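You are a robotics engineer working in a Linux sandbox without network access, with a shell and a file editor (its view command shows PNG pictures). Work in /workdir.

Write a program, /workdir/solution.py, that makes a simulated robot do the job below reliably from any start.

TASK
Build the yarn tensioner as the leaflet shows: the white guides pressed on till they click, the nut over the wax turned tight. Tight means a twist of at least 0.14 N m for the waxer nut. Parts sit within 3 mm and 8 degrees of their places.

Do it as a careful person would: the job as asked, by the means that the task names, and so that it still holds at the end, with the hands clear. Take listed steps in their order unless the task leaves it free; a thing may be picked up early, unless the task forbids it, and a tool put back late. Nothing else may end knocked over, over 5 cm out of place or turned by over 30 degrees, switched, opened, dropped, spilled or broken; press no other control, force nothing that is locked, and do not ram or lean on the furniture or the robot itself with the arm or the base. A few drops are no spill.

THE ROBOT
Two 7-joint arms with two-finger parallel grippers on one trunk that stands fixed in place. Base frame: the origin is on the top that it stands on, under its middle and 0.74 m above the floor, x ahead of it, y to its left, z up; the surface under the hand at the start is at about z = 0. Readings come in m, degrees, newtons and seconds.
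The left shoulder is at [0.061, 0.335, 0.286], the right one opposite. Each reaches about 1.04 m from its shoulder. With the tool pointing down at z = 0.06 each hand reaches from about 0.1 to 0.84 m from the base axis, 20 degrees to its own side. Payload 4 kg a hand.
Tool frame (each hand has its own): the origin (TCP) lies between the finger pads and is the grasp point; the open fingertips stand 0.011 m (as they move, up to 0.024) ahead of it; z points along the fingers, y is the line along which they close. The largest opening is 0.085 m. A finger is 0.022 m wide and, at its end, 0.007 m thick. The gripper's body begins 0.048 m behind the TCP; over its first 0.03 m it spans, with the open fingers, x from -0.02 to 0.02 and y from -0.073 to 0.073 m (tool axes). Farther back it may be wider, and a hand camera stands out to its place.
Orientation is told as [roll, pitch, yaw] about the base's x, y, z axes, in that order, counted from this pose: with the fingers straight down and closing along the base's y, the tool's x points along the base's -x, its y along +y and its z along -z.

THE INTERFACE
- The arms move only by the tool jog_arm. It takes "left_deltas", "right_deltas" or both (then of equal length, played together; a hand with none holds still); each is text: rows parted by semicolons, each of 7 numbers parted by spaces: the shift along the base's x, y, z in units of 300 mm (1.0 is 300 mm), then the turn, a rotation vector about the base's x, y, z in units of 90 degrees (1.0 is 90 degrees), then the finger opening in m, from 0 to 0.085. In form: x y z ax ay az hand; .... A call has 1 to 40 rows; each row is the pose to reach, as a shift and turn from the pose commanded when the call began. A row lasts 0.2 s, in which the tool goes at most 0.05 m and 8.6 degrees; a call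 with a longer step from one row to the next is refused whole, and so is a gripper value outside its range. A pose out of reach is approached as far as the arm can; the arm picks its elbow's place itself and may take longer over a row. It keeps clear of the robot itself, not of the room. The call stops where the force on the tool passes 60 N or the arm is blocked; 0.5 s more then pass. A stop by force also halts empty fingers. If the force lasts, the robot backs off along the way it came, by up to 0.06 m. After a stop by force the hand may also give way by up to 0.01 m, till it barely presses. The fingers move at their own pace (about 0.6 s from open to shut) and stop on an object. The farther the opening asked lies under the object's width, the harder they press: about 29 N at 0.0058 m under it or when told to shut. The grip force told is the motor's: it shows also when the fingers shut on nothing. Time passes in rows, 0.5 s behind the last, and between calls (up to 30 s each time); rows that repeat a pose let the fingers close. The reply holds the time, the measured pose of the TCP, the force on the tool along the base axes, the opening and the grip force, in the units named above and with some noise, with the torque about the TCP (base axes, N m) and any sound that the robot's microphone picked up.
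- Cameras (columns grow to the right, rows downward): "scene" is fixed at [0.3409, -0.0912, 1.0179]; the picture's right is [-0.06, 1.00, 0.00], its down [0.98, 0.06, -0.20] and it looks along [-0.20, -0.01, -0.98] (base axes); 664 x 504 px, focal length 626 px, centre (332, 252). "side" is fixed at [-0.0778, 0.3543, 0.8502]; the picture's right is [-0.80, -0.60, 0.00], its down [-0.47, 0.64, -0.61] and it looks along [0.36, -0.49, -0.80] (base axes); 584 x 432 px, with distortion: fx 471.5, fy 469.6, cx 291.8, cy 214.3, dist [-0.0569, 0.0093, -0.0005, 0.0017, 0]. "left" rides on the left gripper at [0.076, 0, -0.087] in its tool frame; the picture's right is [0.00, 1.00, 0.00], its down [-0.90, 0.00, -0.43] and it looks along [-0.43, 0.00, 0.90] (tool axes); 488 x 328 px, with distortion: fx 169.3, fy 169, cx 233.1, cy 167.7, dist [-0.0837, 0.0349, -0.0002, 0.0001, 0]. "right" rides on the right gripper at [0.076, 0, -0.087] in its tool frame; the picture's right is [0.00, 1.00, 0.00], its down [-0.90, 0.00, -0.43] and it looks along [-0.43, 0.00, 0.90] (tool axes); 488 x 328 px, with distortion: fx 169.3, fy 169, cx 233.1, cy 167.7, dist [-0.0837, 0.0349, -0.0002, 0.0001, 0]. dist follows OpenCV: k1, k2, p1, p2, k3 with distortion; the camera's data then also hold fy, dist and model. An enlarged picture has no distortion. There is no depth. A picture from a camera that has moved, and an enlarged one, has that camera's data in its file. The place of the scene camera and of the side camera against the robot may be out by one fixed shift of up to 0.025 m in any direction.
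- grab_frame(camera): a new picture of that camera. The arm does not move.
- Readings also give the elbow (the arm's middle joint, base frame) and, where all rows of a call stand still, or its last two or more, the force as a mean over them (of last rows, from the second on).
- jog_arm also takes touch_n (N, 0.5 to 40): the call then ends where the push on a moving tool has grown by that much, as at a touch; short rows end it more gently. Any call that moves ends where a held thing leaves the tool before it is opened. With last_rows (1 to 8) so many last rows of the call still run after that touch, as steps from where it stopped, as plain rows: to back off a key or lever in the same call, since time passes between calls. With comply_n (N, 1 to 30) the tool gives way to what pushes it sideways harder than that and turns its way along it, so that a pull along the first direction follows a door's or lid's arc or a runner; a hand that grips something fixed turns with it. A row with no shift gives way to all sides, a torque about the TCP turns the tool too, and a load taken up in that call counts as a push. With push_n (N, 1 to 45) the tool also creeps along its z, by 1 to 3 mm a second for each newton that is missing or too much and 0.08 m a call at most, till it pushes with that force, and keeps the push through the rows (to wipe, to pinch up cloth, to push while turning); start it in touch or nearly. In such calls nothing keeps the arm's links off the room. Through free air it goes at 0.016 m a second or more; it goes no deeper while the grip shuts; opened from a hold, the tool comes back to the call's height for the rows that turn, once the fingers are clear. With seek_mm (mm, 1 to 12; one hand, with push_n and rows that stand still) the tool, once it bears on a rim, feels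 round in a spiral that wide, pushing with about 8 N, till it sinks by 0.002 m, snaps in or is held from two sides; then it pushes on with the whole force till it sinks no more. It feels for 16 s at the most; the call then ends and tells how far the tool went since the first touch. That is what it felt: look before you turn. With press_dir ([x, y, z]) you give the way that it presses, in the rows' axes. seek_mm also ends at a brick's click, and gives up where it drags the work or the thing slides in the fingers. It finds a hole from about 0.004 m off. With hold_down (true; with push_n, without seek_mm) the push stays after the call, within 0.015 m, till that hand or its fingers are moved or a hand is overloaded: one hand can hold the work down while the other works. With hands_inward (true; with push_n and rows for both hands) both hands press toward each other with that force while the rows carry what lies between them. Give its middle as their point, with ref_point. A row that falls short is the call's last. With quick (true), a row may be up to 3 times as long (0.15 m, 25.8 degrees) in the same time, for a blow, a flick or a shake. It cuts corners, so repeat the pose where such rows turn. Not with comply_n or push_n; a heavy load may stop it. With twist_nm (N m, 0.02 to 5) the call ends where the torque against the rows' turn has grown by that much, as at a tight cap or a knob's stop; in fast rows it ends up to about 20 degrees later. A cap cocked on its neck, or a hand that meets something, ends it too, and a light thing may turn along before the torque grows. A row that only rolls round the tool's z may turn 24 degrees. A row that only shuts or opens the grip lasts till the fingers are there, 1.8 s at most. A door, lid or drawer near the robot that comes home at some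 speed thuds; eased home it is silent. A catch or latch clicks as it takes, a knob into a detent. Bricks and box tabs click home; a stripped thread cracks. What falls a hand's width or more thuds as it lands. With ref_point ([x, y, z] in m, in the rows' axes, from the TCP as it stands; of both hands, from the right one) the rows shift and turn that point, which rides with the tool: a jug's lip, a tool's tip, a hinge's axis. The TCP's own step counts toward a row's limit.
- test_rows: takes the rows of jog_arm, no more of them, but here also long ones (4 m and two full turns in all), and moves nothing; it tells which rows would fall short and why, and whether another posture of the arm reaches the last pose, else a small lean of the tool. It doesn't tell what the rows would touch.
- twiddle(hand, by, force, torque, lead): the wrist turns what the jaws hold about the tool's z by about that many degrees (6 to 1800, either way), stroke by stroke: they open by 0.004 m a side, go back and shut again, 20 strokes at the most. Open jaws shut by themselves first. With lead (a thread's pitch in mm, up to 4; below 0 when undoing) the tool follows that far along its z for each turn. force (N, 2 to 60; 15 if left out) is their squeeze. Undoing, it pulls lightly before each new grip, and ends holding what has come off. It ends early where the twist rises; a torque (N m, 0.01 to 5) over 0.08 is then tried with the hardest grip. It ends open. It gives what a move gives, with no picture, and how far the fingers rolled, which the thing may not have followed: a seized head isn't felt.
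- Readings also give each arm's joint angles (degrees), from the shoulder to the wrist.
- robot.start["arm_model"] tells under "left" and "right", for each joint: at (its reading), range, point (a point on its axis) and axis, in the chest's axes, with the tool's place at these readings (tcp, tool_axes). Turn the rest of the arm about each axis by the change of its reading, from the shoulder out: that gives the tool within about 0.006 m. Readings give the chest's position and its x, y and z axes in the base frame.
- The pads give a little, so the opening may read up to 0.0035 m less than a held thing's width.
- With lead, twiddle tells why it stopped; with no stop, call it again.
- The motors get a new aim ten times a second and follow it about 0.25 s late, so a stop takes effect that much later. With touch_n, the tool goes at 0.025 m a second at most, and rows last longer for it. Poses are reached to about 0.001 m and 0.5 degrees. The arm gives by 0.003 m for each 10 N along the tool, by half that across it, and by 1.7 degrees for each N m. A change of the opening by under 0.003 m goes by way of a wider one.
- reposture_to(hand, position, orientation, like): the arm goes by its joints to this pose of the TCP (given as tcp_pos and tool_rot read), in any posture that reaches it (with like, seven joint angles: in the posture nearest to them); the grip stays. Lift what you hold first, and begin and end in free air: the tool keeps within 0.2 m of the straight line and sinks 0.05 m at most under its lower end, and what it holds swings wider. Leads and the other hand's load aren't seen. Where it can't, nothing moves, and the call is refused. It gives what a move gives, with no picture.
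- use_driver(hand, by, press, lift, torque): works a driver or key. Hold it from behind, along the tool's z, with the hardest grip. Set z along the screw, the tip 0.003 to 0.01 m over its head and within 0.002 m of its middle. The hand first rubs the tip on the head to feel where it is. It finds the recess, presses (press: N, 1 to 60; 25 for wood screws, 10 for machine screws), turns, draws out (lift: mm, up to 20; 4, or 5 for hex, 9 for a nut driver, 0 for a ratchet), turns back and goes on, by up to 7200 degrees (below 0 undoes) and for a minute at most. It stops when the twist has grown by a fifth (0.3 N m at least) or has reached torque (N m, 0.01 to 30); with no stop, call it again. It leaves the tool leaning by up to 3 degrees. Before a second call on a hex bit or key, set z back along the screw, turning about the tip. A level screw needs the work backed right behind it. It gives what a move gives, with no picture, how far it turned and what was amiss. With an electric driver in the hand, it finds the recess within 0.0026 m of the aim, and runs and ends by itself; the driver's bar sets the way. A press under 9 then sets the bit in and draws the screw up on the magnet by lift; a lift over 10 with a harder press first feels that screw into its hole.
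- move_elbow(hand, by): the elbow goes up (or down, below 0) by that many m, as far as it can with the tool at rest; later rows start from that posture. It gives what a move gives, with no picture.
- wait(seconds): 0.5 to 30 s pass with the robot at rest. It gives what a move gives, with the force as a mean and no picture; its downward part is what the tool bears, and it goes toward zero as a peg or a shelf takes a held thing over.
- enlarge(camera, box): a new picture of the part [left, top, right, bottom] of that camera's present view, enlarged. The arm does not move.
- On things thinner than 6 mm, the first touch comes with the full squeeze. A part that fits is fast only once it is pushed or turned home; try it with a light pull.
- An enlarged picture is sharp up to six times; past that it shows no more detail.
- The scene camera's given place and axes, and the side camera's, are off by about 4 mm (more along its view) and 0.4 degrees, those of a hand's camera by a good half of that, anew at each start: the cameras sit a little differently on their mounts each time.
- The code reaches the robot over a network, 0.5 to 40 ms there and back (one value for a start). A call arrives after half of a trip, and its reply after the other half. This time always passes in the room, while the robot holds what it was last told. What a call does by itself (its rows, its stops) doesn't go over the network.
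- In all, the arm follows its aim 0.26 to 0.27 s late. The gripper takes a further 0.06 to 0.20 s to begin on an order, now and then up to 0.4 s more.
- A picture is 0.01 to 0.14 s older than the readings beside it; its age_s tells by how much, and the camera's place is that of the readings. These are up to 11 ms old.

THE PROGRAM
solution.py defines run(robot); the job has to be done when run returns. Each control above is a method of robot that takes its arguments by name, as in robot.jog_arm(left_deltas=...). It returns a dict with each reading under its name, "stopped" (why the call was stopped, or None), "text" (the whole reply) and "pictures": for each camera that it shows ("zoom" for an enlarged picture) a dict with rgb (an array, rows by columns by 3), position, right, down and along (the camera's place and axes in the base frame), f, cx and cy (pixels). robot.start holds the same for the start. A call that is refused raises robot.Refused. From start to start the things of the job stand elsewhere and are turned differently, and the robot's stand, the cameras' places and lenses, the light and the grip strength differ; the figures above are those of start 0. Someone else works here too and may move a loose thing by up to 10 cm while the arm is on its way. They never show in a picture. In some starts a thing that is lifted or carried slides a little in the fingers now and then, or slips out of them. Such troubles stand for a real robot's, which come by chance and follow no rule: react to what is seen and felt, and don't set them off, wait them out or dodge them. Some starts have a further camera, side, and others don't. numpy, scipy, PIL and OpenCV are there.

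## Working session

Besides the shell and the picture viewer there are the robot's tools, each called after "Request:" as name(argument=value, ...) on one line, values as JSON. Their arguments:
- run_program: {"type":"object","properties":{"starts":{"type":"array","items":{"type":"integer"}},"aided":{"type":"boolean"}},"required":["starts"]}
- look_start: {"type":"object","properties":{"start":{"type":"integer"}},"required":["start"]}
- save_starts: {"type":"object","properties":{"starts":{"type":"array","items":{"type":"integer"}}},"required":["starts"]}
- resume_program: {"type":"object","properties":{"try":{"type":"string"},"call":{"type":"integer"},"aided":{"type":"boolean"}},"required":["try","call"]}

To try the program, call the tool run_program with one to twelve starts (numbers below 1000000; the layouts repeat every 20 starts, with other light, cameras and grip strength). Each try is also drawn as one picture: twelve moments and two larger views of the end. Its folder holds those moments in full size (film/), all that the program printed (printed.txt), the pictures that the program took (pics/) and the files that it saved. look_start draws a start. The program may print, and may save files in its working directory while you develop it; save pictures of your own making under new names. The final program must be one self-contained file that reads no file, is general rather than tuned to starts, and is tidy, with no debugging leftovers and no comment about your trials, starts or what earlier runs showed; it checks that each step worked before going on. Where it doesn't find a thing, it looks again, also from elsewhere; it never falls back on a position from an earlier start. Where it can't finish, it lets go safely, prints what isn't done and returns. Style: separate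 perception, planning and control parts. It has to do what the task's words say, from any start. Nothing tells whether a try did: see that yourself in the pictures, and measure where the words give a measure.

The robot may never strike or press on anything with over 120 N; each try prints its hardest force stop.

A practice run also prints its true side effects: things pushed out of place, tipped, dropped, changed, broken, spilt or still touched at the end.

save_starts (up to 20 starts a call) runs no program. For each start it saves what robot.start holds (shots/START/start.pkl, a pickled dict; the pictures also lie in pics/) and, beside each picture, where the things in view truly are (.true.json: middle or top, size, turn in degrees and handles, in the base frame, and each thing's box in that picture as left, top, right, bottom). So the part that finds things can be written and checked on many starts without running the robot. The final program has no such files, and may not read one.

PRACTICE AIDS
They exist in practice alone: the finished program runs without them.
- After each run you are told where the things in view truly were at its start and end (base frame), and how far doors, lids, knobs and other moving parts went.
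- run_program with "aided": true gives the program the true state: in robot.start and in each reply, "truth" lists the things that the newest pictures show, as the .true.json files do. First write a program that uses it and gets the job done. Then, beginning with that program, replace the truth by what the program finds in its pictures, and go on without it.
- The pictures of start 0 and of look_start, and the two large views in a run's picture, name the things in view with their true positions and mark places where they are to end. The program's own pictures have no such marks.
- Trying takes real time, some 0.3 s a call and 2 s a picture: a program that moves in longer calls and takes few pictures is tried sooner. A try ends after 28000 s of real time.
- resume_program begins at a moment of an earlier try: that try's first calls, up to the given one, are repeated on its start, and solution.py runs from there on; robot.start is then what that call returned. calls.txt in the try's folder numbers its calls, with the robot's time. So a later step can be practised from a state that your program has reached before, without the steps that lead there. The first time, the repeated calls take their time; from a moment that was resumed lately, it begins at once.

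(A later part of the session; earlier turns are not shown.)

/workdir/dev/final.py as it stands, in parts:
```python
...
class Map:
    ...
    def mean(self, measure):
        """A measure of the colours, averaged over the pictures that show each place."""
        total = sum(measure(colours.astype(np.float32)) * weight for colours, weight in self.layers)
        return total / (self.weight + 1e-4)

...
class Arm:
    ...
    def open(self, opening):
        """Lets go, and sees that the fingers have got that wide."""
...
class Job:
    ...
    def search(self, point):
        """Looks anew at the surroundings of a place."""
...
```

```bash
cd /workdir; cat dev/d_view.py; sed -n 1,230p dev/d_find.py
```

```text
# ======================================================================================
# Perception
# ======================================================================================

def nudged(pose, twist):
    """The pose shifted by twist[:3] and turned about its own origin by twist[3:] (radians)."""
    return Pose(pose.p + twist[:3], Rotation.from_rotvec(twist[3:]).as_matrix() @ pose.R)


def twist_between(old, new):
    return np.concatenate([new.p - old.p, Rotation.from_matrix(new.R @ old.R.T).as_rotvec()])


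def leeway(shift, rotation, R=np.eye(3)):
    """The information matrix of a pose known to so many mm and degrees along the axes R."""
    weights = 1 / np.concatenate([np.multiply(shift, MM * np.ones(3)),
                                  np.radians(rotation) * np.ones(3)]) ** 2
    axes = np.kron(np.eye(2), R)
    return axes @ np.diag(weights) @ axes.T


@dataclass
class Mount:
    """What is known of a hand camera: how it sits off its given place, in its own axes, and
    what colour the bench has in its pictures."""
    error: np.ndarray = field(default_factory=lambda: np.zeros(6))
    information: np.ndarray = field(default_factory=lambda: leeway(2.0, 0.22))
    bench: np.ndarray = field(default_factory=lambda: np.zeros(3))


def camera_pose(picture):
    axes = np.column_stack([picture[name] for name in ("right", "down", "along")])
    return Pose(np.array(picture["position"]), Rotation.from_matrix(axes).as_matrix())


class View:
    """One undistorted picture of a hand camera, with the pose of the hand that took it."""

    def __init__(self, picture, mount, tool, opening):
        self.rgb, self.mount, self.tool = picture["rgb"], mount, tool
        self.fingers = finger_blocks(opening)
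        self.f, self.centre = picture["f"], np.array([picture["cx"], picture["cy"]]) - 0.5
        self.given = camera_pose(picture)
        self.tones = cv2.GaussianBlur(self.rgb.astype(np.float32) + 30, (0, 0), 0.7)

    @property
    def camera(self):
        return self.given @ nudged(Pose(np.zeros(3), np.eye(3)), self.mount.error)

    def project(self, points):
        local = self.camera.local(points)
        return self.centre + self.f * local[..., :2] / np.maximum(local[..., 2:], 1e-6)

    def pixel_size(self, points):
        """The length that a pixel spans at these points."""
        return np.abs(self.camera.local(points)[..., 2]) / self.f

    def sees(self, points, border=2):
        """Whether the points lie in the picture and not behind the fingers."""
        pixels, size = self.project(points), np.array(self.rgb.shape[1::-1]) - 1
        seen = np.all((pixels > border) & (pixels < size - border), axis=-1)
        local, eye = self.tool.local(points[seen]), self.tool.local(self.camera.p)
        seen[seen] = ~np.any([block.hides(local, eye, 1.2 * MM) for block in self.fingers], axis=0)
        return seen

    def tones_at(self, pixels):
        """Colours, lifted a little off black, at a two-dimensional array of pixels."""
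        return cv2.remap(self.tones, pixels.astype(np.float32), None, cv2.INTER_LINEAR,
                         borderMode=cv2.BORDER_REPLICATE)


class EdgeSearch:
    """The picture edges found across a shape's predicted edges, up to reach to either side."""
    STEP, FAINT, PLAIN = 0.5, 0.004, 0.025

    def __init__(self, view, shape, pose, reach, screens=()):
        camera = view.camera
        points, directions, lengths = shape.edges(pose.local(camera.p))
        points, directions = pose.apply(points), directions @ pose.R.T
        seen = view.sees(points)
        for other, at in screens:
            seen[seen] = ~other.hides(at.local(points[seen]), at.local(camera.p))
        self.points, self.weights = points[seen], lengths[seen] / shape.spacing
        if not seen.any():
            return
        local = camera.local(self.points)
        sheet = np.cross(local, directions[seen] @ camera.R)
        sheet /= np.maximum(np.linalg.norm(sheet[:, :2], axis=1, keepdims=True), 1e-12)
        self.pixel = local[:, 2] / view.f
        self.by_pose = np.hstack([sheet @ camera.R.T,
                                  np.cross(self.points - pose.p, sheet @ camera.R.T)])
        self.by_mount = -np.hstack([sheet, np.cross(local, sheet)])
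        self.pixels, self.across = view.project(self.points), sheet[:, :2]
        self._find_edges(view, reach / self.pixel.min() + 3)

    def _find_edges(self, view, span):
        steps = np.arange(-span, span, self.STEP)
        line = self.pixels[:, None] + steps[:, None] * self.across[:, None]
        along = self.across[:, None, ::-1] * [-1, 1]
        before, on, after = (view.tones_at(line + 1.2 * k * along) for k in (-1, 0, 1))
        slope = np.gradient(before + on + after, axis=1) / (3 * self.STEP)
        slope, skew = (np.sqrt(np.mean(g ** 2, axis=2)) for g in (slope, (after - before) / 2.4))
        left, middle, right = slope[:, :-2], slope[:, 1:-1], slope[:, 2:]
        strength = np.maximum((slope - 1.5 * skew) / on.mean(axis=2) - self.FAINT, 0)[:, 1:-1]
        peak = (middle > left) & (middle >= right)
        self.strength = peak * strength / (strength + self.PLAIN)
        nudge = peak * 0.5 * (left - right) / np.minimum(left - 2 * middle + right, -1e-9)
        self.offsets = (steps[1:-1] + self.STEP * nudge) * self.pixel[:, None]

    def pull(self, moved, blur):
        """Each point's remaining offset to the edges near it, its support, and its spread."""
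        blur = np.hypot(blur, 0.5 * self.pixel)
        gaps = self.offsets - moved[:, None]
        votes = self.strength * np.exp(-0.5 * (gaps / blur[:, None]) ** 2)
        total = votes.sum(axis=1)
        return (votes * gaps).sum(axis=1) / (total + 1e-9), total / (total + 0.15), blur


@dataclass
class Fit:
    """A pose fitted to pictures; score tells how much of the shape's outline they show."""
    pose: Pose
    score: float


def fit_edges(shape, pose, views, known, blurs=(1.5, 0.7, 0.3), screens=(), calibrate=False):
    """Moves the shape from pose till its edges lie on those of the pictures.

    known is the information matrix of the first pose; blurs (mm) tell how far off an edge is
    looked for in each pass; screens are (shape, pose) pairs that hide things behind them. With
    calibrate, the mounts of the cameras are fitted as well."""
    mounts = list({id(v.mount): v.mount for v in views}.values()) if calibrate else []
    first, errors = pose, [mount.error for mount in mounts]
    prior = block_diag(known, *(mount.information for mount in mounts))
    for blur in np.array(blurs) * MM:
        searches = [(v, EdgeSearch(v, shape, pose, 3 * blur, screens)) for v in views]
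        searches = [(s, np.hstack([s.by_pose, *(s.by_mount * (m is v.mount) for m in mounts)]))
                    for v, s in searches if len(s.points)]
        if not searches:
            return Fit(first, 0.0)
        drift = np.concatenate([twist_between(first, pose),
                                *(m.error - e for m, e in zip(mounts, errors))])
        step = np.zeros(len(prior))
        for narrowing in np.geomspace(1, 0.6, 8):
            information, gradient, found = prior.copy(), -prior @ (drift + step), 0.0
            for search, slopes in searches:
                gaps, support, spread = search.pull(slopes @ step, blur * narrowing)
                weights = search.weights * support / (2 * spread) ** 2
                information += slopes.T @ (weights[:, None] * slopes)
                gradient += slopes.T @ (weights * gaps)
                found += search.weights @ support
            step += 1.4 * np.linalg.solve(information, gradient)
        pose = nudged(pose, step[:6])
        for i, mount in enumerate(mounts, 1):
            mount.error = mount.error + step[6 * i:6 * i + 6]
    spread = np.linalg.inv(information)
    for i, mount in enumerate(mounts, 1):
        mount.information = np.linalg.inv(spread[6 * i:6 * i + 6, 6 * i:6 * i + 6])
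    return Fit(pose, found / sum(s.weights.sum() for s, _ in searches))


HOLE_SHADE = 0.12


def colour_of(tones):
    """Lightness, redness and blueness, as logarithms."""
    red, green, blue = np.moveaxis(np.log(np.maximum(tones, 1.0)), -1, 0)
    return np.stack([(red + green + blue) / 3, red - green, blue - green], axis=-1)


def likeness(colours, reference):
    """From 0 to 1, how well colours suit a (mean, spread) pair."""
    mean, spread = np.array(reference, np.float32)
    return 1 / (1 + (np.sum(((colours - mean) / spread) ** 2, axis=-1) / 6) ** 2)


def learn_bench_colour(views):
    """Takes the commonest colour in these pictures of one camera for the bench's."""
    views[0].mount.bench = np.median(
        np.concatenate([colour_of(v.tones[::4, ::4]).reshape(-1, 3) for v in views]), axis=0)


def ridges(image, half):
    """What remains of an image where straight lines, 2 * half cells long, fit under it."""
    ends = np.round(half * heading(np.arange(0, 180, 10))[:, :2]).astype(int)
    lines = [cv2.line(np.zeros((2 * half + 1,) * 2, np.uint8), half + end, half - end, 1)
             for end in ends]
    return np.max([cv2.morphologyEx(image, cv2.MORPH_OPEN, line) for line in lines], axis=0)


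class Map:
    """Pictures laid flat on a level plane over the bench; rows run along y, columns along x."""
    CORNER, CELL, SIZE = np.array([-0.08, -0.8]), 2 * MM, (420, 800)

    def __init__(self, views, height, scene):
        self.height = height
        self.bench = scene.on_bench(self.CORNER + self.CELL * np.indices(self.SIZE).T)
        self.layers = [self._lay_flat(view) for view in views]
        self.weight = sum(weight for _, weight in self.layers)

    def _lay_flat(self, view):
        camera = view.camera
        lens = np.array([[view.f, 0, view.centre[0]], [0, view.f, view.centre[1]], [0, 0, 1]])
        rows, columns = np.mgrid[:view.rgb.shape[0]:4, :view.rgb.shape[1]:4] + 1.5
        rays = unit(np.dstack([columns, rows, np.ones_like(rows)]) @ np.linalg.inv(lens).T
                    @ camera.R.T)
        quality = view.sees(camera.p + 0.3 * rays) * np.maximum(-rays[..., 2] - 0.4, 0) ** 2
        quality = cv2.resize(cv2.erode(quality.astype(np.float32), None), view.rgb.shape[1::-1])
        warp = lens @ camera.R.T @ np.column_stack([
            [self.CELL, 0, 0], [0, self.CELL, 0], [*self.CORNER, self.height] - camera.p])
        fine = max(self.CELL * view.f / camera.p[2] / 3, 0.3)
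        colours = colour_of(cv2.GaussianBlur(view.tones, (0, 0), fine)) - view.mount.bench
        colours, weight = (cv2.warpPerspective(image.astype(np.float32), warp, self.SIZE,
                                               flags=cv2.INTER_LINEAR | cv2.WARP_INVERSE_MAP)
                           for image in (colours, quality))
        return (colours * (weight[..., None] > 0)).astype(np.float16), weight * self.bench

    def place(self, cell):
        return np.array([*(self.CORNER + self.CELL * np.asarray(cell)), self.height])

    def mean(self, measure):
        """A measure of the colours, averaged over the pictures that show each place."""
        total = sum(measure(colours.astype(np.float32)) * weight for colours, weight in self.layers)
        return total / (self.weight + 1e-4)

    def rectangles(self, block, colour, count, yaws=range(0, 180, 3)):
        """The poses at which the block's footprint best fills a patch of that colour."""
        seen = (self.weight > 1e-3).astype(np.float32)
        image = cv2.resize(np.dstack([seen * self.mean(lambda c: likeness(c, colour)), seen]),
                           None, fx=0.5, fy=0.5, interpolation=cv2.INTER_AREA)
        inner = np.round(block.half[:2] / self.CELL / 2).astype(int) * 2 + 1
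        found, side = [], 460
        for yaw in yaws:
            R = turn(UP, yaw)[:2, :2]
            warp = np.column_stack([R, np.array(image.shape[1::-1]) / 2 - R @ [side / 2, side / 2]])
            turned = cv2.warpAffine(image, warp, (side, side),
                                    flags=cv2.INTER_LINEAR | cv2.WARP_INVERSE_MAP)
            inside, whole = (cv2.boxFilter(turned, -1, tuple(map(int, size)), normalize=False)
                             for size in (inner, inner + 8))
            score = (inside[..., 0] / (0.7 * inside[..., 1] + 0.3 * inner.prod())
                     - (whole - inside)[..., 0] / ((whole - inside)[..., 1] + 20))
            for _ in range(count):
                _, best, _, cell = cv2.minMaxLoc(score)
                middle = self.place(2 * warp @ [*cell, 1] + 0.5) * [1, 1, 0]
                found.append((best, Pose(middle, turn(UP, yaw))))
                cv2.ellipse(score, cell, tuple(map(int, inner)), 0, 0, 360, -1, -1)
        chosen = []
        for score, pose in sorted(found, key=lambda item: -item[0]):
            if score > 0.2 and all(np.any(np.abs(other.local(pose.p)[:2]) > 1.8 * block.half[:2])
                                   for other in chosen):
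                chosen.append(pose)
        return [pose.shifted(-pose.R @ (block.middle * [1, 1, 0])) for pose in chosen[:count]]

    def spots(self):
        """The places where something stands out from its surroundings, as a blob or by detail."""
        places = []
        for size, cap, blur, least in ((35, 0.4, 3, 0.07), (9, 0.15, 4, 0.013)):
            def contrast(colours):
                coded = np.clip(128 + colours * [110, 220, 220], 0, 255).astype(np.uint8)
                apart = cv2.absdiff(coded, cv2.medianBlur(coded, size)).astype(np.float32) / 110
                return np.clip(np.linalg.norm(apart, axis=2) - 0.02, 0, cap)

            salience = cv2.GaussianBlur(self.mean(contrast), (0, 0), blur)
            salience -= 0.8 * ridges(salience, 20)
            peaks = (salience >= cv2.dilate(salience, np.ones((11, 11)))) & (salience > least)
            for cell in np.argwhere(peaks)[np.argsort(-salience[peaks])]:
                place = self.place(cell[::-1])
                if all(np.linalg.norm(place - other) > 10 * MM for other in places):
                    places.append(place)
        return places


def best_views(views, point, count):
    """The pictures that show a place whole and most sharply."""
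    around = point + 0.028 * heading(np.arange(0, 360, 45))
    cost = [v.pixel_size(point) / max(unit(v.camera.p - point)[2], 0.1)
            / (v.sees(around).mean() + 1e-3) ** 4 for v in views]
    return [views[i] for i in np.argsort(cost)[:count] if views[i].sees(point[None])[0]]


class Patch:
    """The edges round a point, as a camera aimed at that point would show them."""
    PIXEL, HALF, REACH, BINS = 0.9 * MM, 48, 17, 8

    def __init__(self, view, point):
        self.eye, self.point = view.camera.p, point
        self.R = frame_about(point - self.eye)
        across = np.arange(-self.HALF, self.HALF + 1) * self.PIXEL
        places = point + np.dstack(np.meshgrid(across, across)) @ self.R[:, :2].T
        fine = max(0.4 * self.PIXEL / view.pixel_size(point), 0.3)
        tones = cv2.remap(cv2.GaussianBlur(view.tones, (0, 0), fine),
                          view.project(places).astype(np.float32), None, cv2.INTER_LINEAR,
                          borderMode=cv2.BORDER_REPLICATE)
        self.colours = colour_of(tones) - view.mount.bench
        down, right = np.gradient(np.log(tones), axis=(0, 1))
        slopes = np.array([np.sqrt(np.mean((c * right + s * down) ** 2, axis=2))
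                           for c, s, _ in heading(np.arange(self.BINS) * 180 / self.BINS)])
        slopes = np.maximum(slopes - 1.2 * np.roll(slopes, self.BINS // 2, axis=0) - 0.008, 0)
        edges = (view.sees(places) * slopes / (slopes + 0.04)).astype(np.float32)
        self.windows = sliding_window_view(edges, (2 * self.REACH + 1,) * 2, axis=(1, 2))

    @classmethod
    @lru_cache(maxsize=None)
    def templates(cls, kind):
        """The kind's outline for all directions of its axis, in the patch's axes and pixels."""
        axes, outlines, eye = [], [], np.array([0, 0, -0.3])
        for slant in np.arange(0, 91 if kind.reversible else 181, 10):
            R = turn([0, 1, 0], 180 - slant)
            points, directions, lengths = kind.shape.edges(R.T @ eye)
            picks = np.searchsorted(np.cumsum(lengths), np.linspace(0, 0.99 * lengths.sum(), 100))
            points, directions = points[picks] @ R.T, directions[picks] @ R.T
            points = points / (1 - points[:, 2:] / eye[2]) / cls.PIXEL
            count = int(32 * np.sin(np.radians(slant))) + 1
            for spin in turn(UP, np.arange(count) * 360 / count):
                x, y, _ = (directions @ spin.T).T
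                bins = np.round(np.arctan2(x, -y) / np.pi * cls.BINS).astype(int) % cls.BINS
                x, y, _ = np.round(points @ spin.T).astype(int).T + cls.HALF - cls.REACH
                axes.append(spin @ R[:, 2])
                outlines.append((bins, y, x))
        return np.array(axes), outlines

    def suits(self, kind):
        """Whether enough of the patch's middle has the kind's colour."""
        middle = slice(self.HALF - 14, self.HALF + 15)
        return np.mean(likeness(self.colours[middle, middle], kind.colour) > 0.5) > 0.1

    def match(self, kind):
        """For each direction of the kind's axis: the axis, the best place and its score."""
        axes, outlines = self.templates(kind)
        scores = np.array([self.windows[outline].mean(axis=0) for outline in outlines])
        best = scores.reshape(len(scores), -1).argmax(axis=1)
        shifts = np.column_stack(np.unravel_index(best, scores.shape[1:])[::-1]) - self.REACH
        axes = axes @ self.R.T
        if kind.reversible:
            axes *= np.where(axes[:, 2:] < 0, -1, 1)
        return axes, self.point + self.PIXEL * shifts @ self.R[:, :2].T, scores.max(axis=(1, 2))


def colour_match(part, views):
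    """From 0 to 1, how much of the part's surface has the kind's colour in the pictures."""
    kind, pose, shares = part.kind, part.pose, []
    for view in views:
        skin = kind.skin[::3][~kind.shape.hides(kind.skin[::3], pose.local(view.camera.p))]
        points = pose.apply(0.85 * skin)
        points = points[view.sees(points)]
        if len(points):
            colours = colour_of(view.tones_at(view.project(points)[None])) - view.mount.bench
            shares.append(likeness(colours, kind.colour).mean())
    return np.mean(shares) if shares else 0.0


def hole_at_foot(pose, views):
    """Above zero if the pictures show a guide's hole at its foot, below zero if at its head."""
    evidence, circle = 0.0, heading(np.arange(0, 360, 30))
    for view, end in product(views, (-1, 1)):
        middle = pose.p + end * GUIDE.body.top * pose.axis
        facing = end * pose.axis @ unit(view.camera.p - middle)
        if facing > 0.25 and view.sees(middle[None])[0]:
            rings = middle + np.multiply.outer([1.7 * MM, 5.8 * MM], circle @ pose.R.T)
            inner, outer = np.median(colour_of(view.tones_at(view.project(rings)))[..., 0], axis=1)
            evidence -= end * facing * np.clip((outer - inner) / HOLE_SHADE - 1, -1, 1)
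    return evidence


def squared(pose, views):
    """The wax roll's pose, spun till its x axis runs along a side of its square hole."""
    fits = [fit_edges(WAX_HOLE, pose @ spun(spin), views, leeway(0.5, (0.5, 0.5, 8), pose.R),
                      (0.6, 0.3, 0.2)) for spin in range(-45, 45, 15)]
    best = max(fits, key=lambda fit: fit.score)
    return Pose(pose.p, frame_about(pose.axis, best.pose.R[:, 0]))


def fit_either_way(kind, pose, views, known, blurs, screens):
    """Fits a part as it is posed and, where that changes its outline, upside down."""
    ends = (IDENTITY, FLIP) if kind in (DISC, CUP, NUT) else (IDENTITY,)
    return max((fit_edges(kind.shape, pose @ end, views, known, blurs, screens) for end in ends),
               key=lambda fit: fit.score)


def fit_loose(kind, pose, views, screens):
    """Fits a part that rests on something; a nearly upright or level axis is taken to be so."""
    known = leeway((5, 5, 2), 0.2 if pose.axis[2] == 1 else 10)
    fit = fit_either_way(kind, pose, views, known, (1.6, 0.8, 0.45), screens)
    axis, slack = fit.pose.axis, 6.0
    if abs(axis[2]) > np.cos(np.radians(7)):
        axis, slack = np.sign(axis[2]) * UP, 0.2
    elif abs(axis[2]) < np.sin(np.radians(6)):
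        axis, slack = unit(axis * [1, 1, 0]), (0.2, 5, 0.2)
    if kind.reversible and axis[2] < 0 or kind is GUIDE and hole_at_foot(fit.pose, views) < -0.2:
```

View /workdir/tmp/a.png

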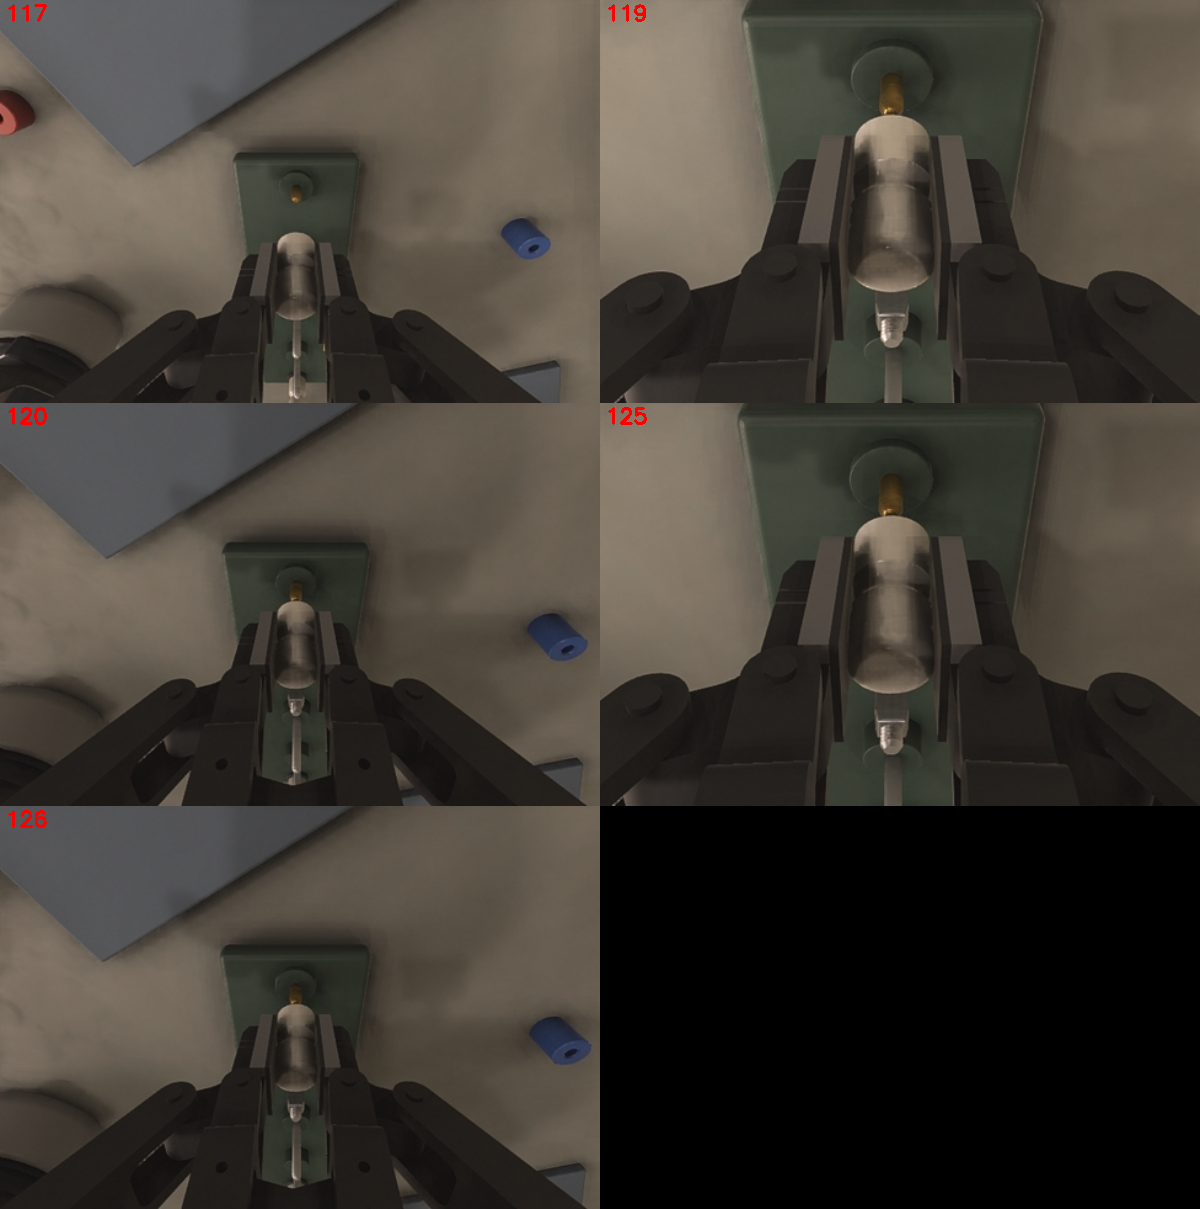

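```bash
cd /workdir; sed -n 230,420p dev/d_find.py; cat dev/lab.py; cat dev/replay.py
```

```text
    if kind.reversible and axis[2] < 0 or kind is GUIDE and hole_at_foot(fit.pose, views) < -0.2:
        axis = -axis
    pose = Pose(fit.pose.p, frame_about(axis, UP if abs(axis[2]) < 0.9 else None))
    known = leeway(2.0, slack, pose.R[:, [1, 0, 2]])
    return fit_edges(kind.shape, pose, views, known, (0.7, 0.35), screens)


def plausibility(part, scene):
    """About 1 for a part that can lie loose like that; less if it would float, sink or topple."""
    if any(part.overlaps(Part(seat.kind, scene.bed @ seat.pose)) for seat in scene.built):
        return 0.0
    solids = [(solid, pose, 0.0) for solid, pose, _ in scene.obstacles(but=part)]
    gaps = clearance(solids, part.skin[:, None])
    bearing = part.skin[gaps < gaps.min() + 2.5 * MM] - part.pose.p
    overhang = (bearing @ heading(np.arange(0, 360, 20)).T).min(axis=0).max()
    on_bed = BED_PLATE.distance(scene.bed.local(part.pose.p * [1, 1, 0])) < 1 * MM
    return (np.interp(abs(gaps.min()), [4 * MM, 20 * MM], [1, 0.5])
            * np.interp(overhang, [2 * MM, 6 * MM], [1, 0.8]) * (0.85 if on_bed else 1)
            * np.interp(part.pose.axis[2], [-0.3, -0.2, 0.99, 0.995], [0.9, 1, 1, 1.08]))


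def recognise(kind, patch, views, scene):
    """Parts of this kind at the poses that the patch suggests, each with its credibility."""
    axes, places, scores = patch.match(kind)
    upright = np.argmin(angle_between(axes, UP))
    tries = [(UP, places[upright])] if scores[upright] > max(0.55 * scores.max(), 0.12) else []
    for i in np.argsort(-scores):
        if len(tries) == 4 or scores[i] < max(0.8 * scores.max(), 0.15):
            break
        if all(angle_between(axes[i], axis) > (8 if axis is UP else 22) for axis, _ in tries):
            tries.append((axes[i], places[i]))
    screens = scene.screens() if BED_PLATE.distance(scene.bed.local(patch.point)) < 0.03 else ()
    for axis, place in tries:
        pose, ray = Pose(place, frame_about(axis)), place - patch.eye
        for _ in range(2):
            pose = pose.shifted(ray * (scene.resting(kind, pose).p - pose.p)[2] / ray[2])
        fit = fit_loose(kind, pose, views, screens)
        part = Part(kind, fit.pose)
        part.credibility = (fit.score * (0.6 + 0.4 * colour_match(part, views))
                            * plausibility(part, scene))
        yield part


def examine(point, views, scene, kinds, patch_count=1, view_count=3):
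    """The likeliest part of these kinds near a point, or None if nothing suggests one."""
    views = best_views(views, point, view_count)
    patches = [Patch(view, point) for view in views]
    found = [part for kind in kinds if any(patch.suits(kind) for patch in patches)
             for patch in patches[:patch_count] for part in recognise(kind, patch, views, scene)]
    return max(found, key=lambda part: part.credibility, default=None)


def find_parts(views, scene):
    """Adds the missing parts that these pictures show to the scene; returns doubtful places."""
    kinds, guesses = [kind for kind in KINDS if scene.missing(kind) > 0], []
    for spot in Map(views, 12 * MM, scene).spots():
        taken = scene.obstacles() + [(part.kind.body, part.pose, 8 * MM)
                                     for part in guesses if part.credibility > 0.5]
        if clearance(taken, spot[None, None] + UP * 7 * MM)[0] > 0:
            part = examine(spot, views, scene, kinds)
            guesses += [part] if part else []
    doubtful = []
    for part in sorted(guesses, key=lambda guess: -guess.credibility):
        if any(part.overlaps(other) for other in scene.loose):
            continue
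        if part.credibility > 0.3 and scene.missing(part.kind) > 0:
            scene.loose.append(part)
        elif all(np.linalg.norm(part.pose.p - place) > 0.02 for place in doubtful):
            doubtful.append(part.pose.p)
    return doubtful


def flat(shift, sink, rotation):
    """The leeway of something that lies flat: mm across, mm in height, degrees about upright."""
    return leeway((shift, shift, sink), (0.2, 0.2, rotation))


def margin_contrast(leaflet, views):
    """How much lighter than their surroundings the leaflet's lower, left and right margins are."""
    page, half, run = leaflet @ LEAFLET_LEAN, LEAFLET_HEM.half[0], np.linspace(0.05, 0.95, 20)
    contrasts = []
    for start, way, outward in (((-half, 0, 0), (2 * half, 0, 0), (0, 0, -1)),
                                ((-half, 0, 0), (0, 0, 0.12), (-1, 0, 0)),
                                ((half, 0, 0), (0, 0, 0.12), (1, 0, 0))):
        pairs = page.apply(start + np.outer(run, way) + np.multiply.outer(
            [[-4 * MM], [8 * MM]], outward))
        steps = [0.0]
        for view in views:
            seen = pairs[:, view.sees(pairs).all(axis=0)]
            if seen.size:
                inner, outer = colour_of(view.tones_at(view.project(seen)))[..., 0]
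                steps.extend(np.clip(inner - outer, -0.3, 0.3))
        contrasts.append(np.mean(steps))
    return sum(contrasts)


def find_leaflet(views, scene):
    """The leaflet's pose, from the white lines that may be its lower margin, or None."""
    hems = Map(views, 0.0, scene).rectangles(LEAFLET_HEM, PAPER_COLOUR, 5, range(-110, -69))
    poses = [hem.shifted(hem.R @ [across, back, 0]) for hem in hems
             for across, back in product(np.arange(-0.06, 0.061, 0.005), (-0.002, 0.002))]
    contrasts = [margin_contrast(pose, views) for pose in poses]
    return poses[np.argmax(contrasts)] if max(contrasts, default=0) > 0.4 else None


def find_boards(views, scene):
    return [fit_edges(Shape(BOARD, spacing=8), pose, best_views(views, pose.p, 6),
                      flat(6, 0.1, 2), (4, 2, 1)).pose
            for pose in Map(views, 9 * MM, scene).rectangles(BOARD, BOARD_COLOUR, 2)]


def find_bed(views, scene):
    """The bed's pose from no knowledge of it, or None."""
    fits = [fit_edges(scene.bed_shape(), pose @ spun(way), best_views(views, pose.p, 4),
                      flat(8, 0.5, 3), (4, 2, 1))
            for pose in Map(views, PLATE * MM, scene).rectangles(BED_PLATE, BED_COLOUR, 4)
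            for way in (0, 180)]
    best = max(fits, key=lambda fit: fit.score, default=None)
    return best.pose if best and best.score > 0.35 else None


def fit_bed(views, scene, screens=(), calibrate=False):
    """Measures the bed near where it was last seen, looking wider if it is not quite there."""
    shape = scene.bed_shape()
    fits = []
    for shift, blurs in ((2, (1.2, 0.6, 0.3)), (10, (4, 2.2, 1.2, 0.6, 0.3))):
        if calibrate and shift < 10:
            continue
        fits.append(fit_edges(shape, scene.bed, views, flat(shift, 1.5, shift / 2), blurs,
                              screens, calibrate))
        if fits[-1].score > 0.55:
            break
    return max(fits, key=lambda fit: fit.score)


def fit_again(part, view, scene):
    """The part's pose as one more picture shows it, or None if it is no longer there."""
    fit = fit_edges(part.kind.shape, part.pose, [view], leeway((1.5, 1.5, 0.8), 0.3),
                    (1.6, 0.8, 0.35), scene.screens())
    near = np.linalg.norm(fit.pose.p - part.pose.p) < 5 * MM
    return fit.pose if near and fit.score > 0.4 else None


def between_pads(load):
    """A part in the tool frame as the closing pads leave it: in their middle and along them."""
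    pose = load.pose
    axis = pose.axis * ([0, 1, 0] if load.endwise else [1, 0, 1])
    return Part(load.kind, Pose(pose.p * [1, 0, 1], turn_between(pose.axis, axis) @ pose.R))


def fit_held(load, view):
    """Measures a part in the fingers; load has its last known pose in the tool frame.

    The pads let it float a little sideways. If it is not found so, it is looked for as having
    slid or swung between them."""
    kind, pose, (ahead, sideways, _) = load.kind, view.tool @ load.pose, view.tool.R.T

    def fit_from(start, slide, swing):
        axes = frame_about(view.tool.axis if load.endwise else start.axis, sideways)
        known = leeway((1.0, slide, 2 * slide), (swing, 0.5, 0.5), axes)
        return fit_edges(kind.shape, start, [view], known, (1.2, 0.6, 0.3))

    best = max((fit_from(pose.shifted(sideways * (y - load.pose.p[1])), 0.7, 2.0)
                for y in (-1.6 * MM, 0.0, 1.6 * MM)), key=lambda fit: fit.score)
    if best.score < 0.53:
        fits = [fit_from(Pose(best.pose.p + ahead * across * MM - UP * down * MM,
                              turn(sideways, swing) @ pose.R), 2.0, 8.0)
                for across, down, swing in product((-4, 0, 4), (-3, 2, 7), (-15, 0, 15))]
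        best = max([best] + [fit for fit in fits if fit.score > max(best.score + 0.08, 0.45)],
                   key=lambda fit: fit.score)
    pose = squared(best.pose, [view]) if kind is WAX else best.pose
    return Part(kind, view.tool.inverse() @ pose, best.score)


def find_on_post(seat, views, scene):
    """The seat's part if it sits on its post, at any height and either way up, else None."""
    screens, found = scene.screens(but=seat), []
    for rise in np.arange(0, seat.travel + 2 * MM, 4 * MM):
        fit = fit_either_way(seat.kind, (scene.bed @ seat.pose).shifted(UP * rise), views,
                             leeway((0.5, 0.5, 2.5), (1.5, 1.5, 0.5)), (1.2, 0.6, 0.35), screens)
        part = Part(seat.kind, fit.pose)
        part.credibility = fit.score * (0.6 + 0.4 * colour_match(part, views)) * (
            1.0 if rise else 1.1)
        found.append(part)
    best = max(found, key=lambda part: part.credibility)
    return best if best.credibility > 0.4 else None
import sys, pickle, time, glob, os
for _f in os.environ.get('PARTS','a_geometry b_shapes b_parts d_view d_find').split():
    if os.path.exists(f'/workdir/dev/{_f}.py'): exec(compile(open(f'/workdir/dev/{_f}.py').read(),_f,'exec'))
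np.set_printoptions(precision=2,suppress=True,linewidth=190)
def mont(ims,n,path,scale=1):
    H=max(i.shape[0] for i in ims);W=max(i.shape[1] for i in ims)
    ims=[cv2.copyMakeBorder(i,0,H-i.shape[0],0,W-i.shape[1],0) for i in ims]
    while len(ims)%n: ims.append(np.zeros_like(ims[0]))
    m=np.vstack([np.hstack(ims[k:k+n]) for k in range(0,len(ims),n)])
    if scale!=1: m=cv2.resize(m,None,fx=scale,fy=scale,interpolation=cv2.INTER_AREA if scale<1 else cv2.INTER_CUBIC)
    cv2.imwrite(path,m[...,::-1])
SETS={int(p.split('start')[1].split('/')[0]):p for p in glob.glob('/workdir/runs/00[56]_start*/log.pkl')}
NAME={'steel':'disc','brass':'cup','red':'red','blue':'blue','wax roll':'wax','wax cover':'cover','porcelain':'guide','waxer nut':'nut','tensioner bed':'bed','tensioner leaflet':'leaflet','waxer parts':'board','disc board':'board'}
def kind_of(n): return next((v for k,v in NAME.items() if n.startswith(k)),n)
def load(s):
    L,T=pickle.load(open(SETS[s] if isinstance(s,int) else s,'rb'))[:2]
    M={h:Mount() for h in HANDS}; V=[]
    for l in L:
        h=l['hand']; v=View(l['pic'],M[h],Pose(*l['pose'][h]),l['w'][h]); v.tag=l['tag']; v.hand=h; v.X=l.get('X'); v.truth=l.get('truth'); V.append(v)
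    for t in T: t['kind']=kind_of(t['name'])
    return V,T,M
def bed_truth(T):
    t=[t for t in T if t['kind']=='bed'][0]; return Pose(np.array([*t['centre'][:2],0.]),turn(UP,t['yaw']))
def overlay(v,items,k=2,crop=None,gain=1.0):
    im=cv2.convertScaleAbs(cv2.resize(v.rgb,None,fx=k,fy=k,interpolation=cv2.INTER_CUBIC),alpha=gain)
    for shape,pose in items:
        P=pose.apply(shape.edges(pose.local(v.camera.p))[0]); P=P[v.sees(P)]
        for u in (v.project(P)+.5)*k-.5: cv2.circle(im,tuple(int(x*16) for x in u),12,(255,0,255),-1,cv2.LINE_AA,4)
    if crop is not None:
        X,r=crop; u=(v.project(X)+.5)*k; r=int(r/v.pixel_size(X)*k)
        im=cv2.getRectSubPix(im,(2*r,2*r),(float(u[0]),float(u[1])))
    return im
FLAT=lambda s=10,a=3: leeway((s,s,.01),(.01,.01,a))
KN=dict(guide=GUIDE,disc=DISC,cup=CUP,red=RED,blue=BLUE,wax=WAX,cover=COVER,nut=NUT); NK={v:k for k,v in KN.items()}; SHAPES={k:v.shape for k,v in KN.items()}
def yaw_of(P): return np.degrees(np.arctan2(P.R[1,0],P.R[0,0]))
def tilt_of(P): return angle_between(P.axis,UP)
def scene_of(T,parts=False):
    sc=Scene([IDENTITY.shifted([.06,y,0]) for y in(.33,-.33)])
    flat=lambda t:Pose(np.array([*t['centre'][:2],0.]),turn(UP,t['yaw']))
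    sc.boards=[flat(t) for t in T if t['kind']=='board']; sc.bed=bed_truth(T)
    L=flat([t for t in T if t['kind']=='leaflet'][0]); sc.leaflet=L.shifted(L.R@[0,-.096,0])
    return sc
"""python dev/replay.py RUNDIR [upto]: replays logged replies through the present code (or the run's own with OWN=1)"""
import sys,pickle,os,cv2,numpy as np
class Done(BaseException): pass
class Fake:
    class Refused(Exception): pass
    def __init__(s,d,upto=10**9): s.start,s.log=pickle.load(open(d+'/calls.pkl','rb')); s.i=0; s.upto=upto
    def __getattr__(s,name):
        def call(**k):
            if s.i>=min(len(s.log),s.upto): raise Done('end')
            n,kk,r=s.log[s.i]
            if n!=name: raise Done(f'diverged at {s.i}: {name} vs {n}')
            s.i+=1
            if isinstance(r,str): raise s.Refused(r)
            r=dict(r); r['pictures']={c:{**p,'rgb':cv2.imdecode(p['rgb'],1)} for c,p in r['pictures'].items()}
            return r
        return call
def replay(d,upto=10**9,own=False,hook=None):
    G={}; exec(compile(open(d+'/solution.py' if own else '/workdir/solution.py').read(),'solution.py','exec'),G)
    if hook: hook(G)
    try: G['run'](Fake(d,upto),os.environ.get('RLOG','/workdir/tmp/replay.txt'))
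    except Done as e: print(e)
    return G
if __name__=='__main__': replay(sys.argv[1],int(sys.argv[2]) if len(sys.argv)>2 else 10**9,bool(os.environ.get('OWN')))
```

```bash
cd /workdir; cat > tmp/t82.py <<'EOF'
import re,glob,numpy as np
np.set_printoptions(precision=1,suppress=True,linewidth=200)
allr=[]
for d in sorted(glob.glob('runs/01[678]_*/log.txt')):
    cal=[];hand=None;out=[];last=None;seat=None;first=False
    for l in open(d):
        m=re.search(r'> pick  T\((\w+) (p\d+)',l)
        if m: hand=m[1]
        m=re.search(r'fit_bed fit<\[([^\]]*)\].*>s(\S+)',l)
        if m:
            last=(np.array(m[1].split(),float),float(m[2]))
            if hand is None: cal.append(last[0][2])
        m=re.search(r'> thread  the (.*?) on',l)
        if m: seat=m[1]; first=True
        m=re.search(r'= lower (\w+)',l)
        if m and first:
            first=False; c=cal[0] if hand=='right' else cal[-1]
            out.append(f"{hand[0]}{last[0][2]-c:+.1f}{'' if m[1]=='True' else '!'+seat.split()[-1]}"); allr.append((seat,last[0][2]-c,last[0][2],m[1]=='True',last[1]))
    print(d[14:17],cal,' '.join(out))
for s in sorted({r[0] for r in allr}):
    a=np.array([r[1:] for r in allr if r[0]==s],float); print(s,len(a),'dz',a[:,0].mean().round(2),a[:,0].std().round(2),'z',a[:,1].mean().round(2),a[:,1].std().round(2),'fails',a[a[:,2]==0,0])
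EOF
python tmp/t82.py
```

```text
140 [np.float64(-1.8), np.float64(-3.1)] r+0.3 l+0.3 l-0.6 r+0.2 l+1.3 r+0.1 r-0.4 l-0.6 r-0.3 r-0.4 r+1.9
142 [np.float64(0.1), np.float64(1.3)] r-0.3 r-0.5!guide r-0.5 l-0.6 l+0.5 l-0.2 l+0.0 r-0.6 l-0.3 r-0.3 r-0.1
144 [np.float64(-2.9), np.float64(-1.7)] l-1.8 r-0.9 r-0.1 l-0.3 l-1.5 l-0.1 l-0.4 l+0.1 l-0.1 r+0.2 r+0.1
146 [np.float64(0.6), np.float64(-1.8)] r-0.6 r-0.2 l+0.5 l-0.2 l+0.4 l-0.4 l-0.1 l-0.3 r-0.9 r-0.9!cover l-0.9
147 [np.float64(-1.4), np.float64(0.2)] r+0.1 l-0.9!guide r-0.2 r-0.2 r+0.3 l+0.4 l-0.4 r-0.3 r-0.9 r-0.9 r-0.4
149 [np.float64(0.6), np.float64(0.0)] l-0.3 l-0.2 l-0.3 r+0.2 r+0.0 r+0.2 l+0.4 l-1.0 r-0.8 l-0.5 r-0.2
151 [np.float64(1.3), np.float64(-0.2)] r-0.5 l-0.4 l-0.6 l-0.2 l+0.1 l+0.3 l+0.5 l+0.4 l-0.2 l-0.5 l-0.4
153 [np.float64(0.1), np.float64(0.8)] r-0.3 r-0.4 l+0.6 r+0.5 r-0.1 r+0.1 l-0.2 r+0.3 r+0.7 r+0.2 r-0.4
154 [np.float64(-1.3), np.float64(-0.1)] l-1.6 r-0.8 r-0.1 r+0.4 r-0.1 r-0.2 r-0.3 r-0.4 r-0.4 r-0.8 r+0.1
156 [np.float64(1.0), np.float64(2.4)] l-1.3 l-0.3 l+0.2 l-0.7 l-1.0 l-0.8 l-1.7 r-0.2 r-0.3 l-0.8 l-0.1
157 [np.float64(1.8), np.float64(2.1)] l-0.4 l-0.4 l-0.1 l+0.1 r+0.1 r-0.1 l-0.1 l-0.6 l+0.4!roll r-0.4 l-1.0
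158 [np.float64(0.7), np.float64(0.2)] l+0.1 r-0.5 r-0.1 r+0.3 r+0.3 l-0.2 l+0.3 l-0.8 l+0.0 l-0.6 r+0.3
141 [np.float64(3.2), np.float64(4.8)] l-0.2 r-1.6 l-0.6 l+0.1 l+0.1 l-0.8 l-0.3 l-1.5 r+0.0 r-0.1 r-1.0
143 [np.float64(0.9), np.float64(1.3)] l-0.3 l-0.1 l+0.1 l-0.1 l+0.1 l-0.7 l-0.1 r-0.4 l-0.1 r-0.1 r-0.7
145 [np.float64(-0.3), np.float64(1.5)] r-0.1 r-0.9 r-0.3 l-0.2 r+0.1 l-0.2 l+0.3 l-0.3 l-0.6 r-0.6 r-0.4
148 [np.float64(-0.8), np.float64(0.8)] r-0.3 r-4.9!guide r-0.7 l-0.1 l+0.1 l+0.5 r-0.5 r-0.8 l+0.2 r-0.4 r-0.8
150 [np.float64(-0.0), np.float64(-0.2)] r+0.2 r-0.2 l-0.7 l-1.2 r-0.6 l-1.4 l-1.3 l-1.5 r-0.5 r+0.1 r-0.4
152 [np.float64(2.4), np.float64(2.4)] l-0.2 r-0.5 r-0.6 r-0.4 r+0.3 l+0.4 l+0.0 l-0.2 r+0.7 r+0.2 r+0.6
155 [np.float64(-0.1), np.float64(1.0)] l+0.3 r+0.0 r-0.1 l+0.1 l-0.3 l+0.0 l-0.3 l-0.5 r-0.4 r+0.3 r+0.0
159 [np.float64(-1.1), np.float64(-1.0)] r-0.3!guide r-0.7 l-0.6 l-0.1 l+0.0 l+0.0 l+0.0 l+0.1 r+0.0 r+0.2 r+0.1
160 [np.float64(0.3), np.float64(-0.0)] r+0.2 l+0.2 r-0.1 r+0.2 l+0.6 r-0.5 r-0.4 l+0.0 r-0.6 r+0.0 r+0.7
162 [np.float64(-1.3), np.float64(-0.9)] r-1.2 r+0.6 r-0.1 l-0.3 l-0.5 l+0.0 l-0.2 r+0.5 l+0.0 r-0.1 r-0.1
177 [np.float64(1.8), np.float64(2.2)] l-0.6 l-0.3 l-0.1 l+0.3 r+0.1 l-0.6 l-0.5 l+0.1 l+0.5 r+0.6 l-0.3
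178 [np.float64(-1.9), np.float64(0.4)] l+0.4 r-1.1 r-0.3 r-0.5 r-0.1 l+0.0 l+0.5 l-0.4 l-0.3 l-0.1 r-0.2
148 [np.float64(-0.5), np.float64(0.9)] r-0.8 r-4.5!guide r-0.6 r-0.7 l+0.0 l+0.0 l+0.3 r-0.4 r-0.1 l-0.5 r-0.2 r-0.7
160 [np.float64(0.2), np.float64(0.5)] r+0.2 l-0.1 r+0.1 r+0.4 l+0.4 r+0.4 r+0.0 l+0.3 r-0.3 r+0.1 r+0.6
163 [np.float64(0.3), np.float64(-0.6)] l-1.6 l-0.1 l-0.3 l-0.4 l-0.1 l-0.5 l-0.5 r+0.1 l+0.0 r+0.2 r-0.2!nut
164 [np.float64(-3.9), np.float64(-0.9)] l-0.3 r-0.7!guide r+0.2 l+0.5 l-1.0 l+0.2 l+0.3 l+0.4 l+0.1 r+0.5 r+0.3
169 [np.float64(-2.9), np.float64(-2.0)] l-1.3!guide l+0.3 l-0.1 r-0.1 r-0.2 l+0.1 l+0.0 l-0.1 r+0.3 l+0.3 r-0.2
173 [np.float64(-0.3), np.float64(1.0)] r-0.1 r+0.5 l+0.7 r+0.0 r+0.4 r+0.4 l+0.3 r+0.2 r+0.0 r+0.1 r+0.1
174 [np.float64(-0.2), np.float64(-0.7)] l-1.6 r-0.2 r-0.1 r+0.1 r+0.4 r+0.1 r+0.2 r+0.1 r+0.4 r-0.1 r-0.4
176 [np.float64(1.4), np.float64(1.5)] l-0.9 l-0.4 l+0.2 l+0.3 l+0.8 l+0.0 l-1.0 r-0.8 r+0.0 l+0.7 l-0.3
182 [np.float64(0.1), np.float64(0.2)] r-0.7 r-0.6 r-0.2 l+0.3 l+0.0 l+0.4 l-0.2 r-0.4 l+0.3 r+0.3 r+0.7
197 [np.float64(2.0), np.float64(0.2)] l-0.2 l-0.3 l+0.2 l-0.2 r-0.1 l+0.0 l+0.3 l-1.0 l-0.7 r+0.2 l-0.2
198 [np.float64(-0.2), np.float64(-2.0)] l+0.1 r-0.6 r+0.0 r-0.3 r-0.2 l-0.7 l-0.6 l-0.2 l-0.3 l-0.3 r+0.1
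200 [np.float64(1.6), np.float64(2.2)] r+0.3 l-1.3 r+0.2 r+0.1 l+0.1 r+0.2 r-0.4 r-1.3 r-0.3 r-0.4 r+0.0
blue weight 36 dz -0.33 0.51 z -0.27 1.4 fails []
brass cup 72 dz -0.04 0.47 z 0.22 1.57 fails []
porcelain guide 73 dz -0.53 0.88 z -0.45 1.78 fails [-0.5 -0.9 -4.9 -0.3 -4.5 -0.7 -1.3]
red weight 36 dz -0.2 0.46 z 0.07 1.49 fails []
steel disc 72 dz -0.1 0.36 z -0.01 1.69 fails []
wax cover 36 dz -0.12 0.41 z -0.13 1.55 fails [-0.9]
wax roll 36 dz -0.14 0.41 z 0.05 1.44 fails [0.4]
waxer nut 36 dz -0.11 0.55 z -0.22 1.54 fails [-0.2]
```

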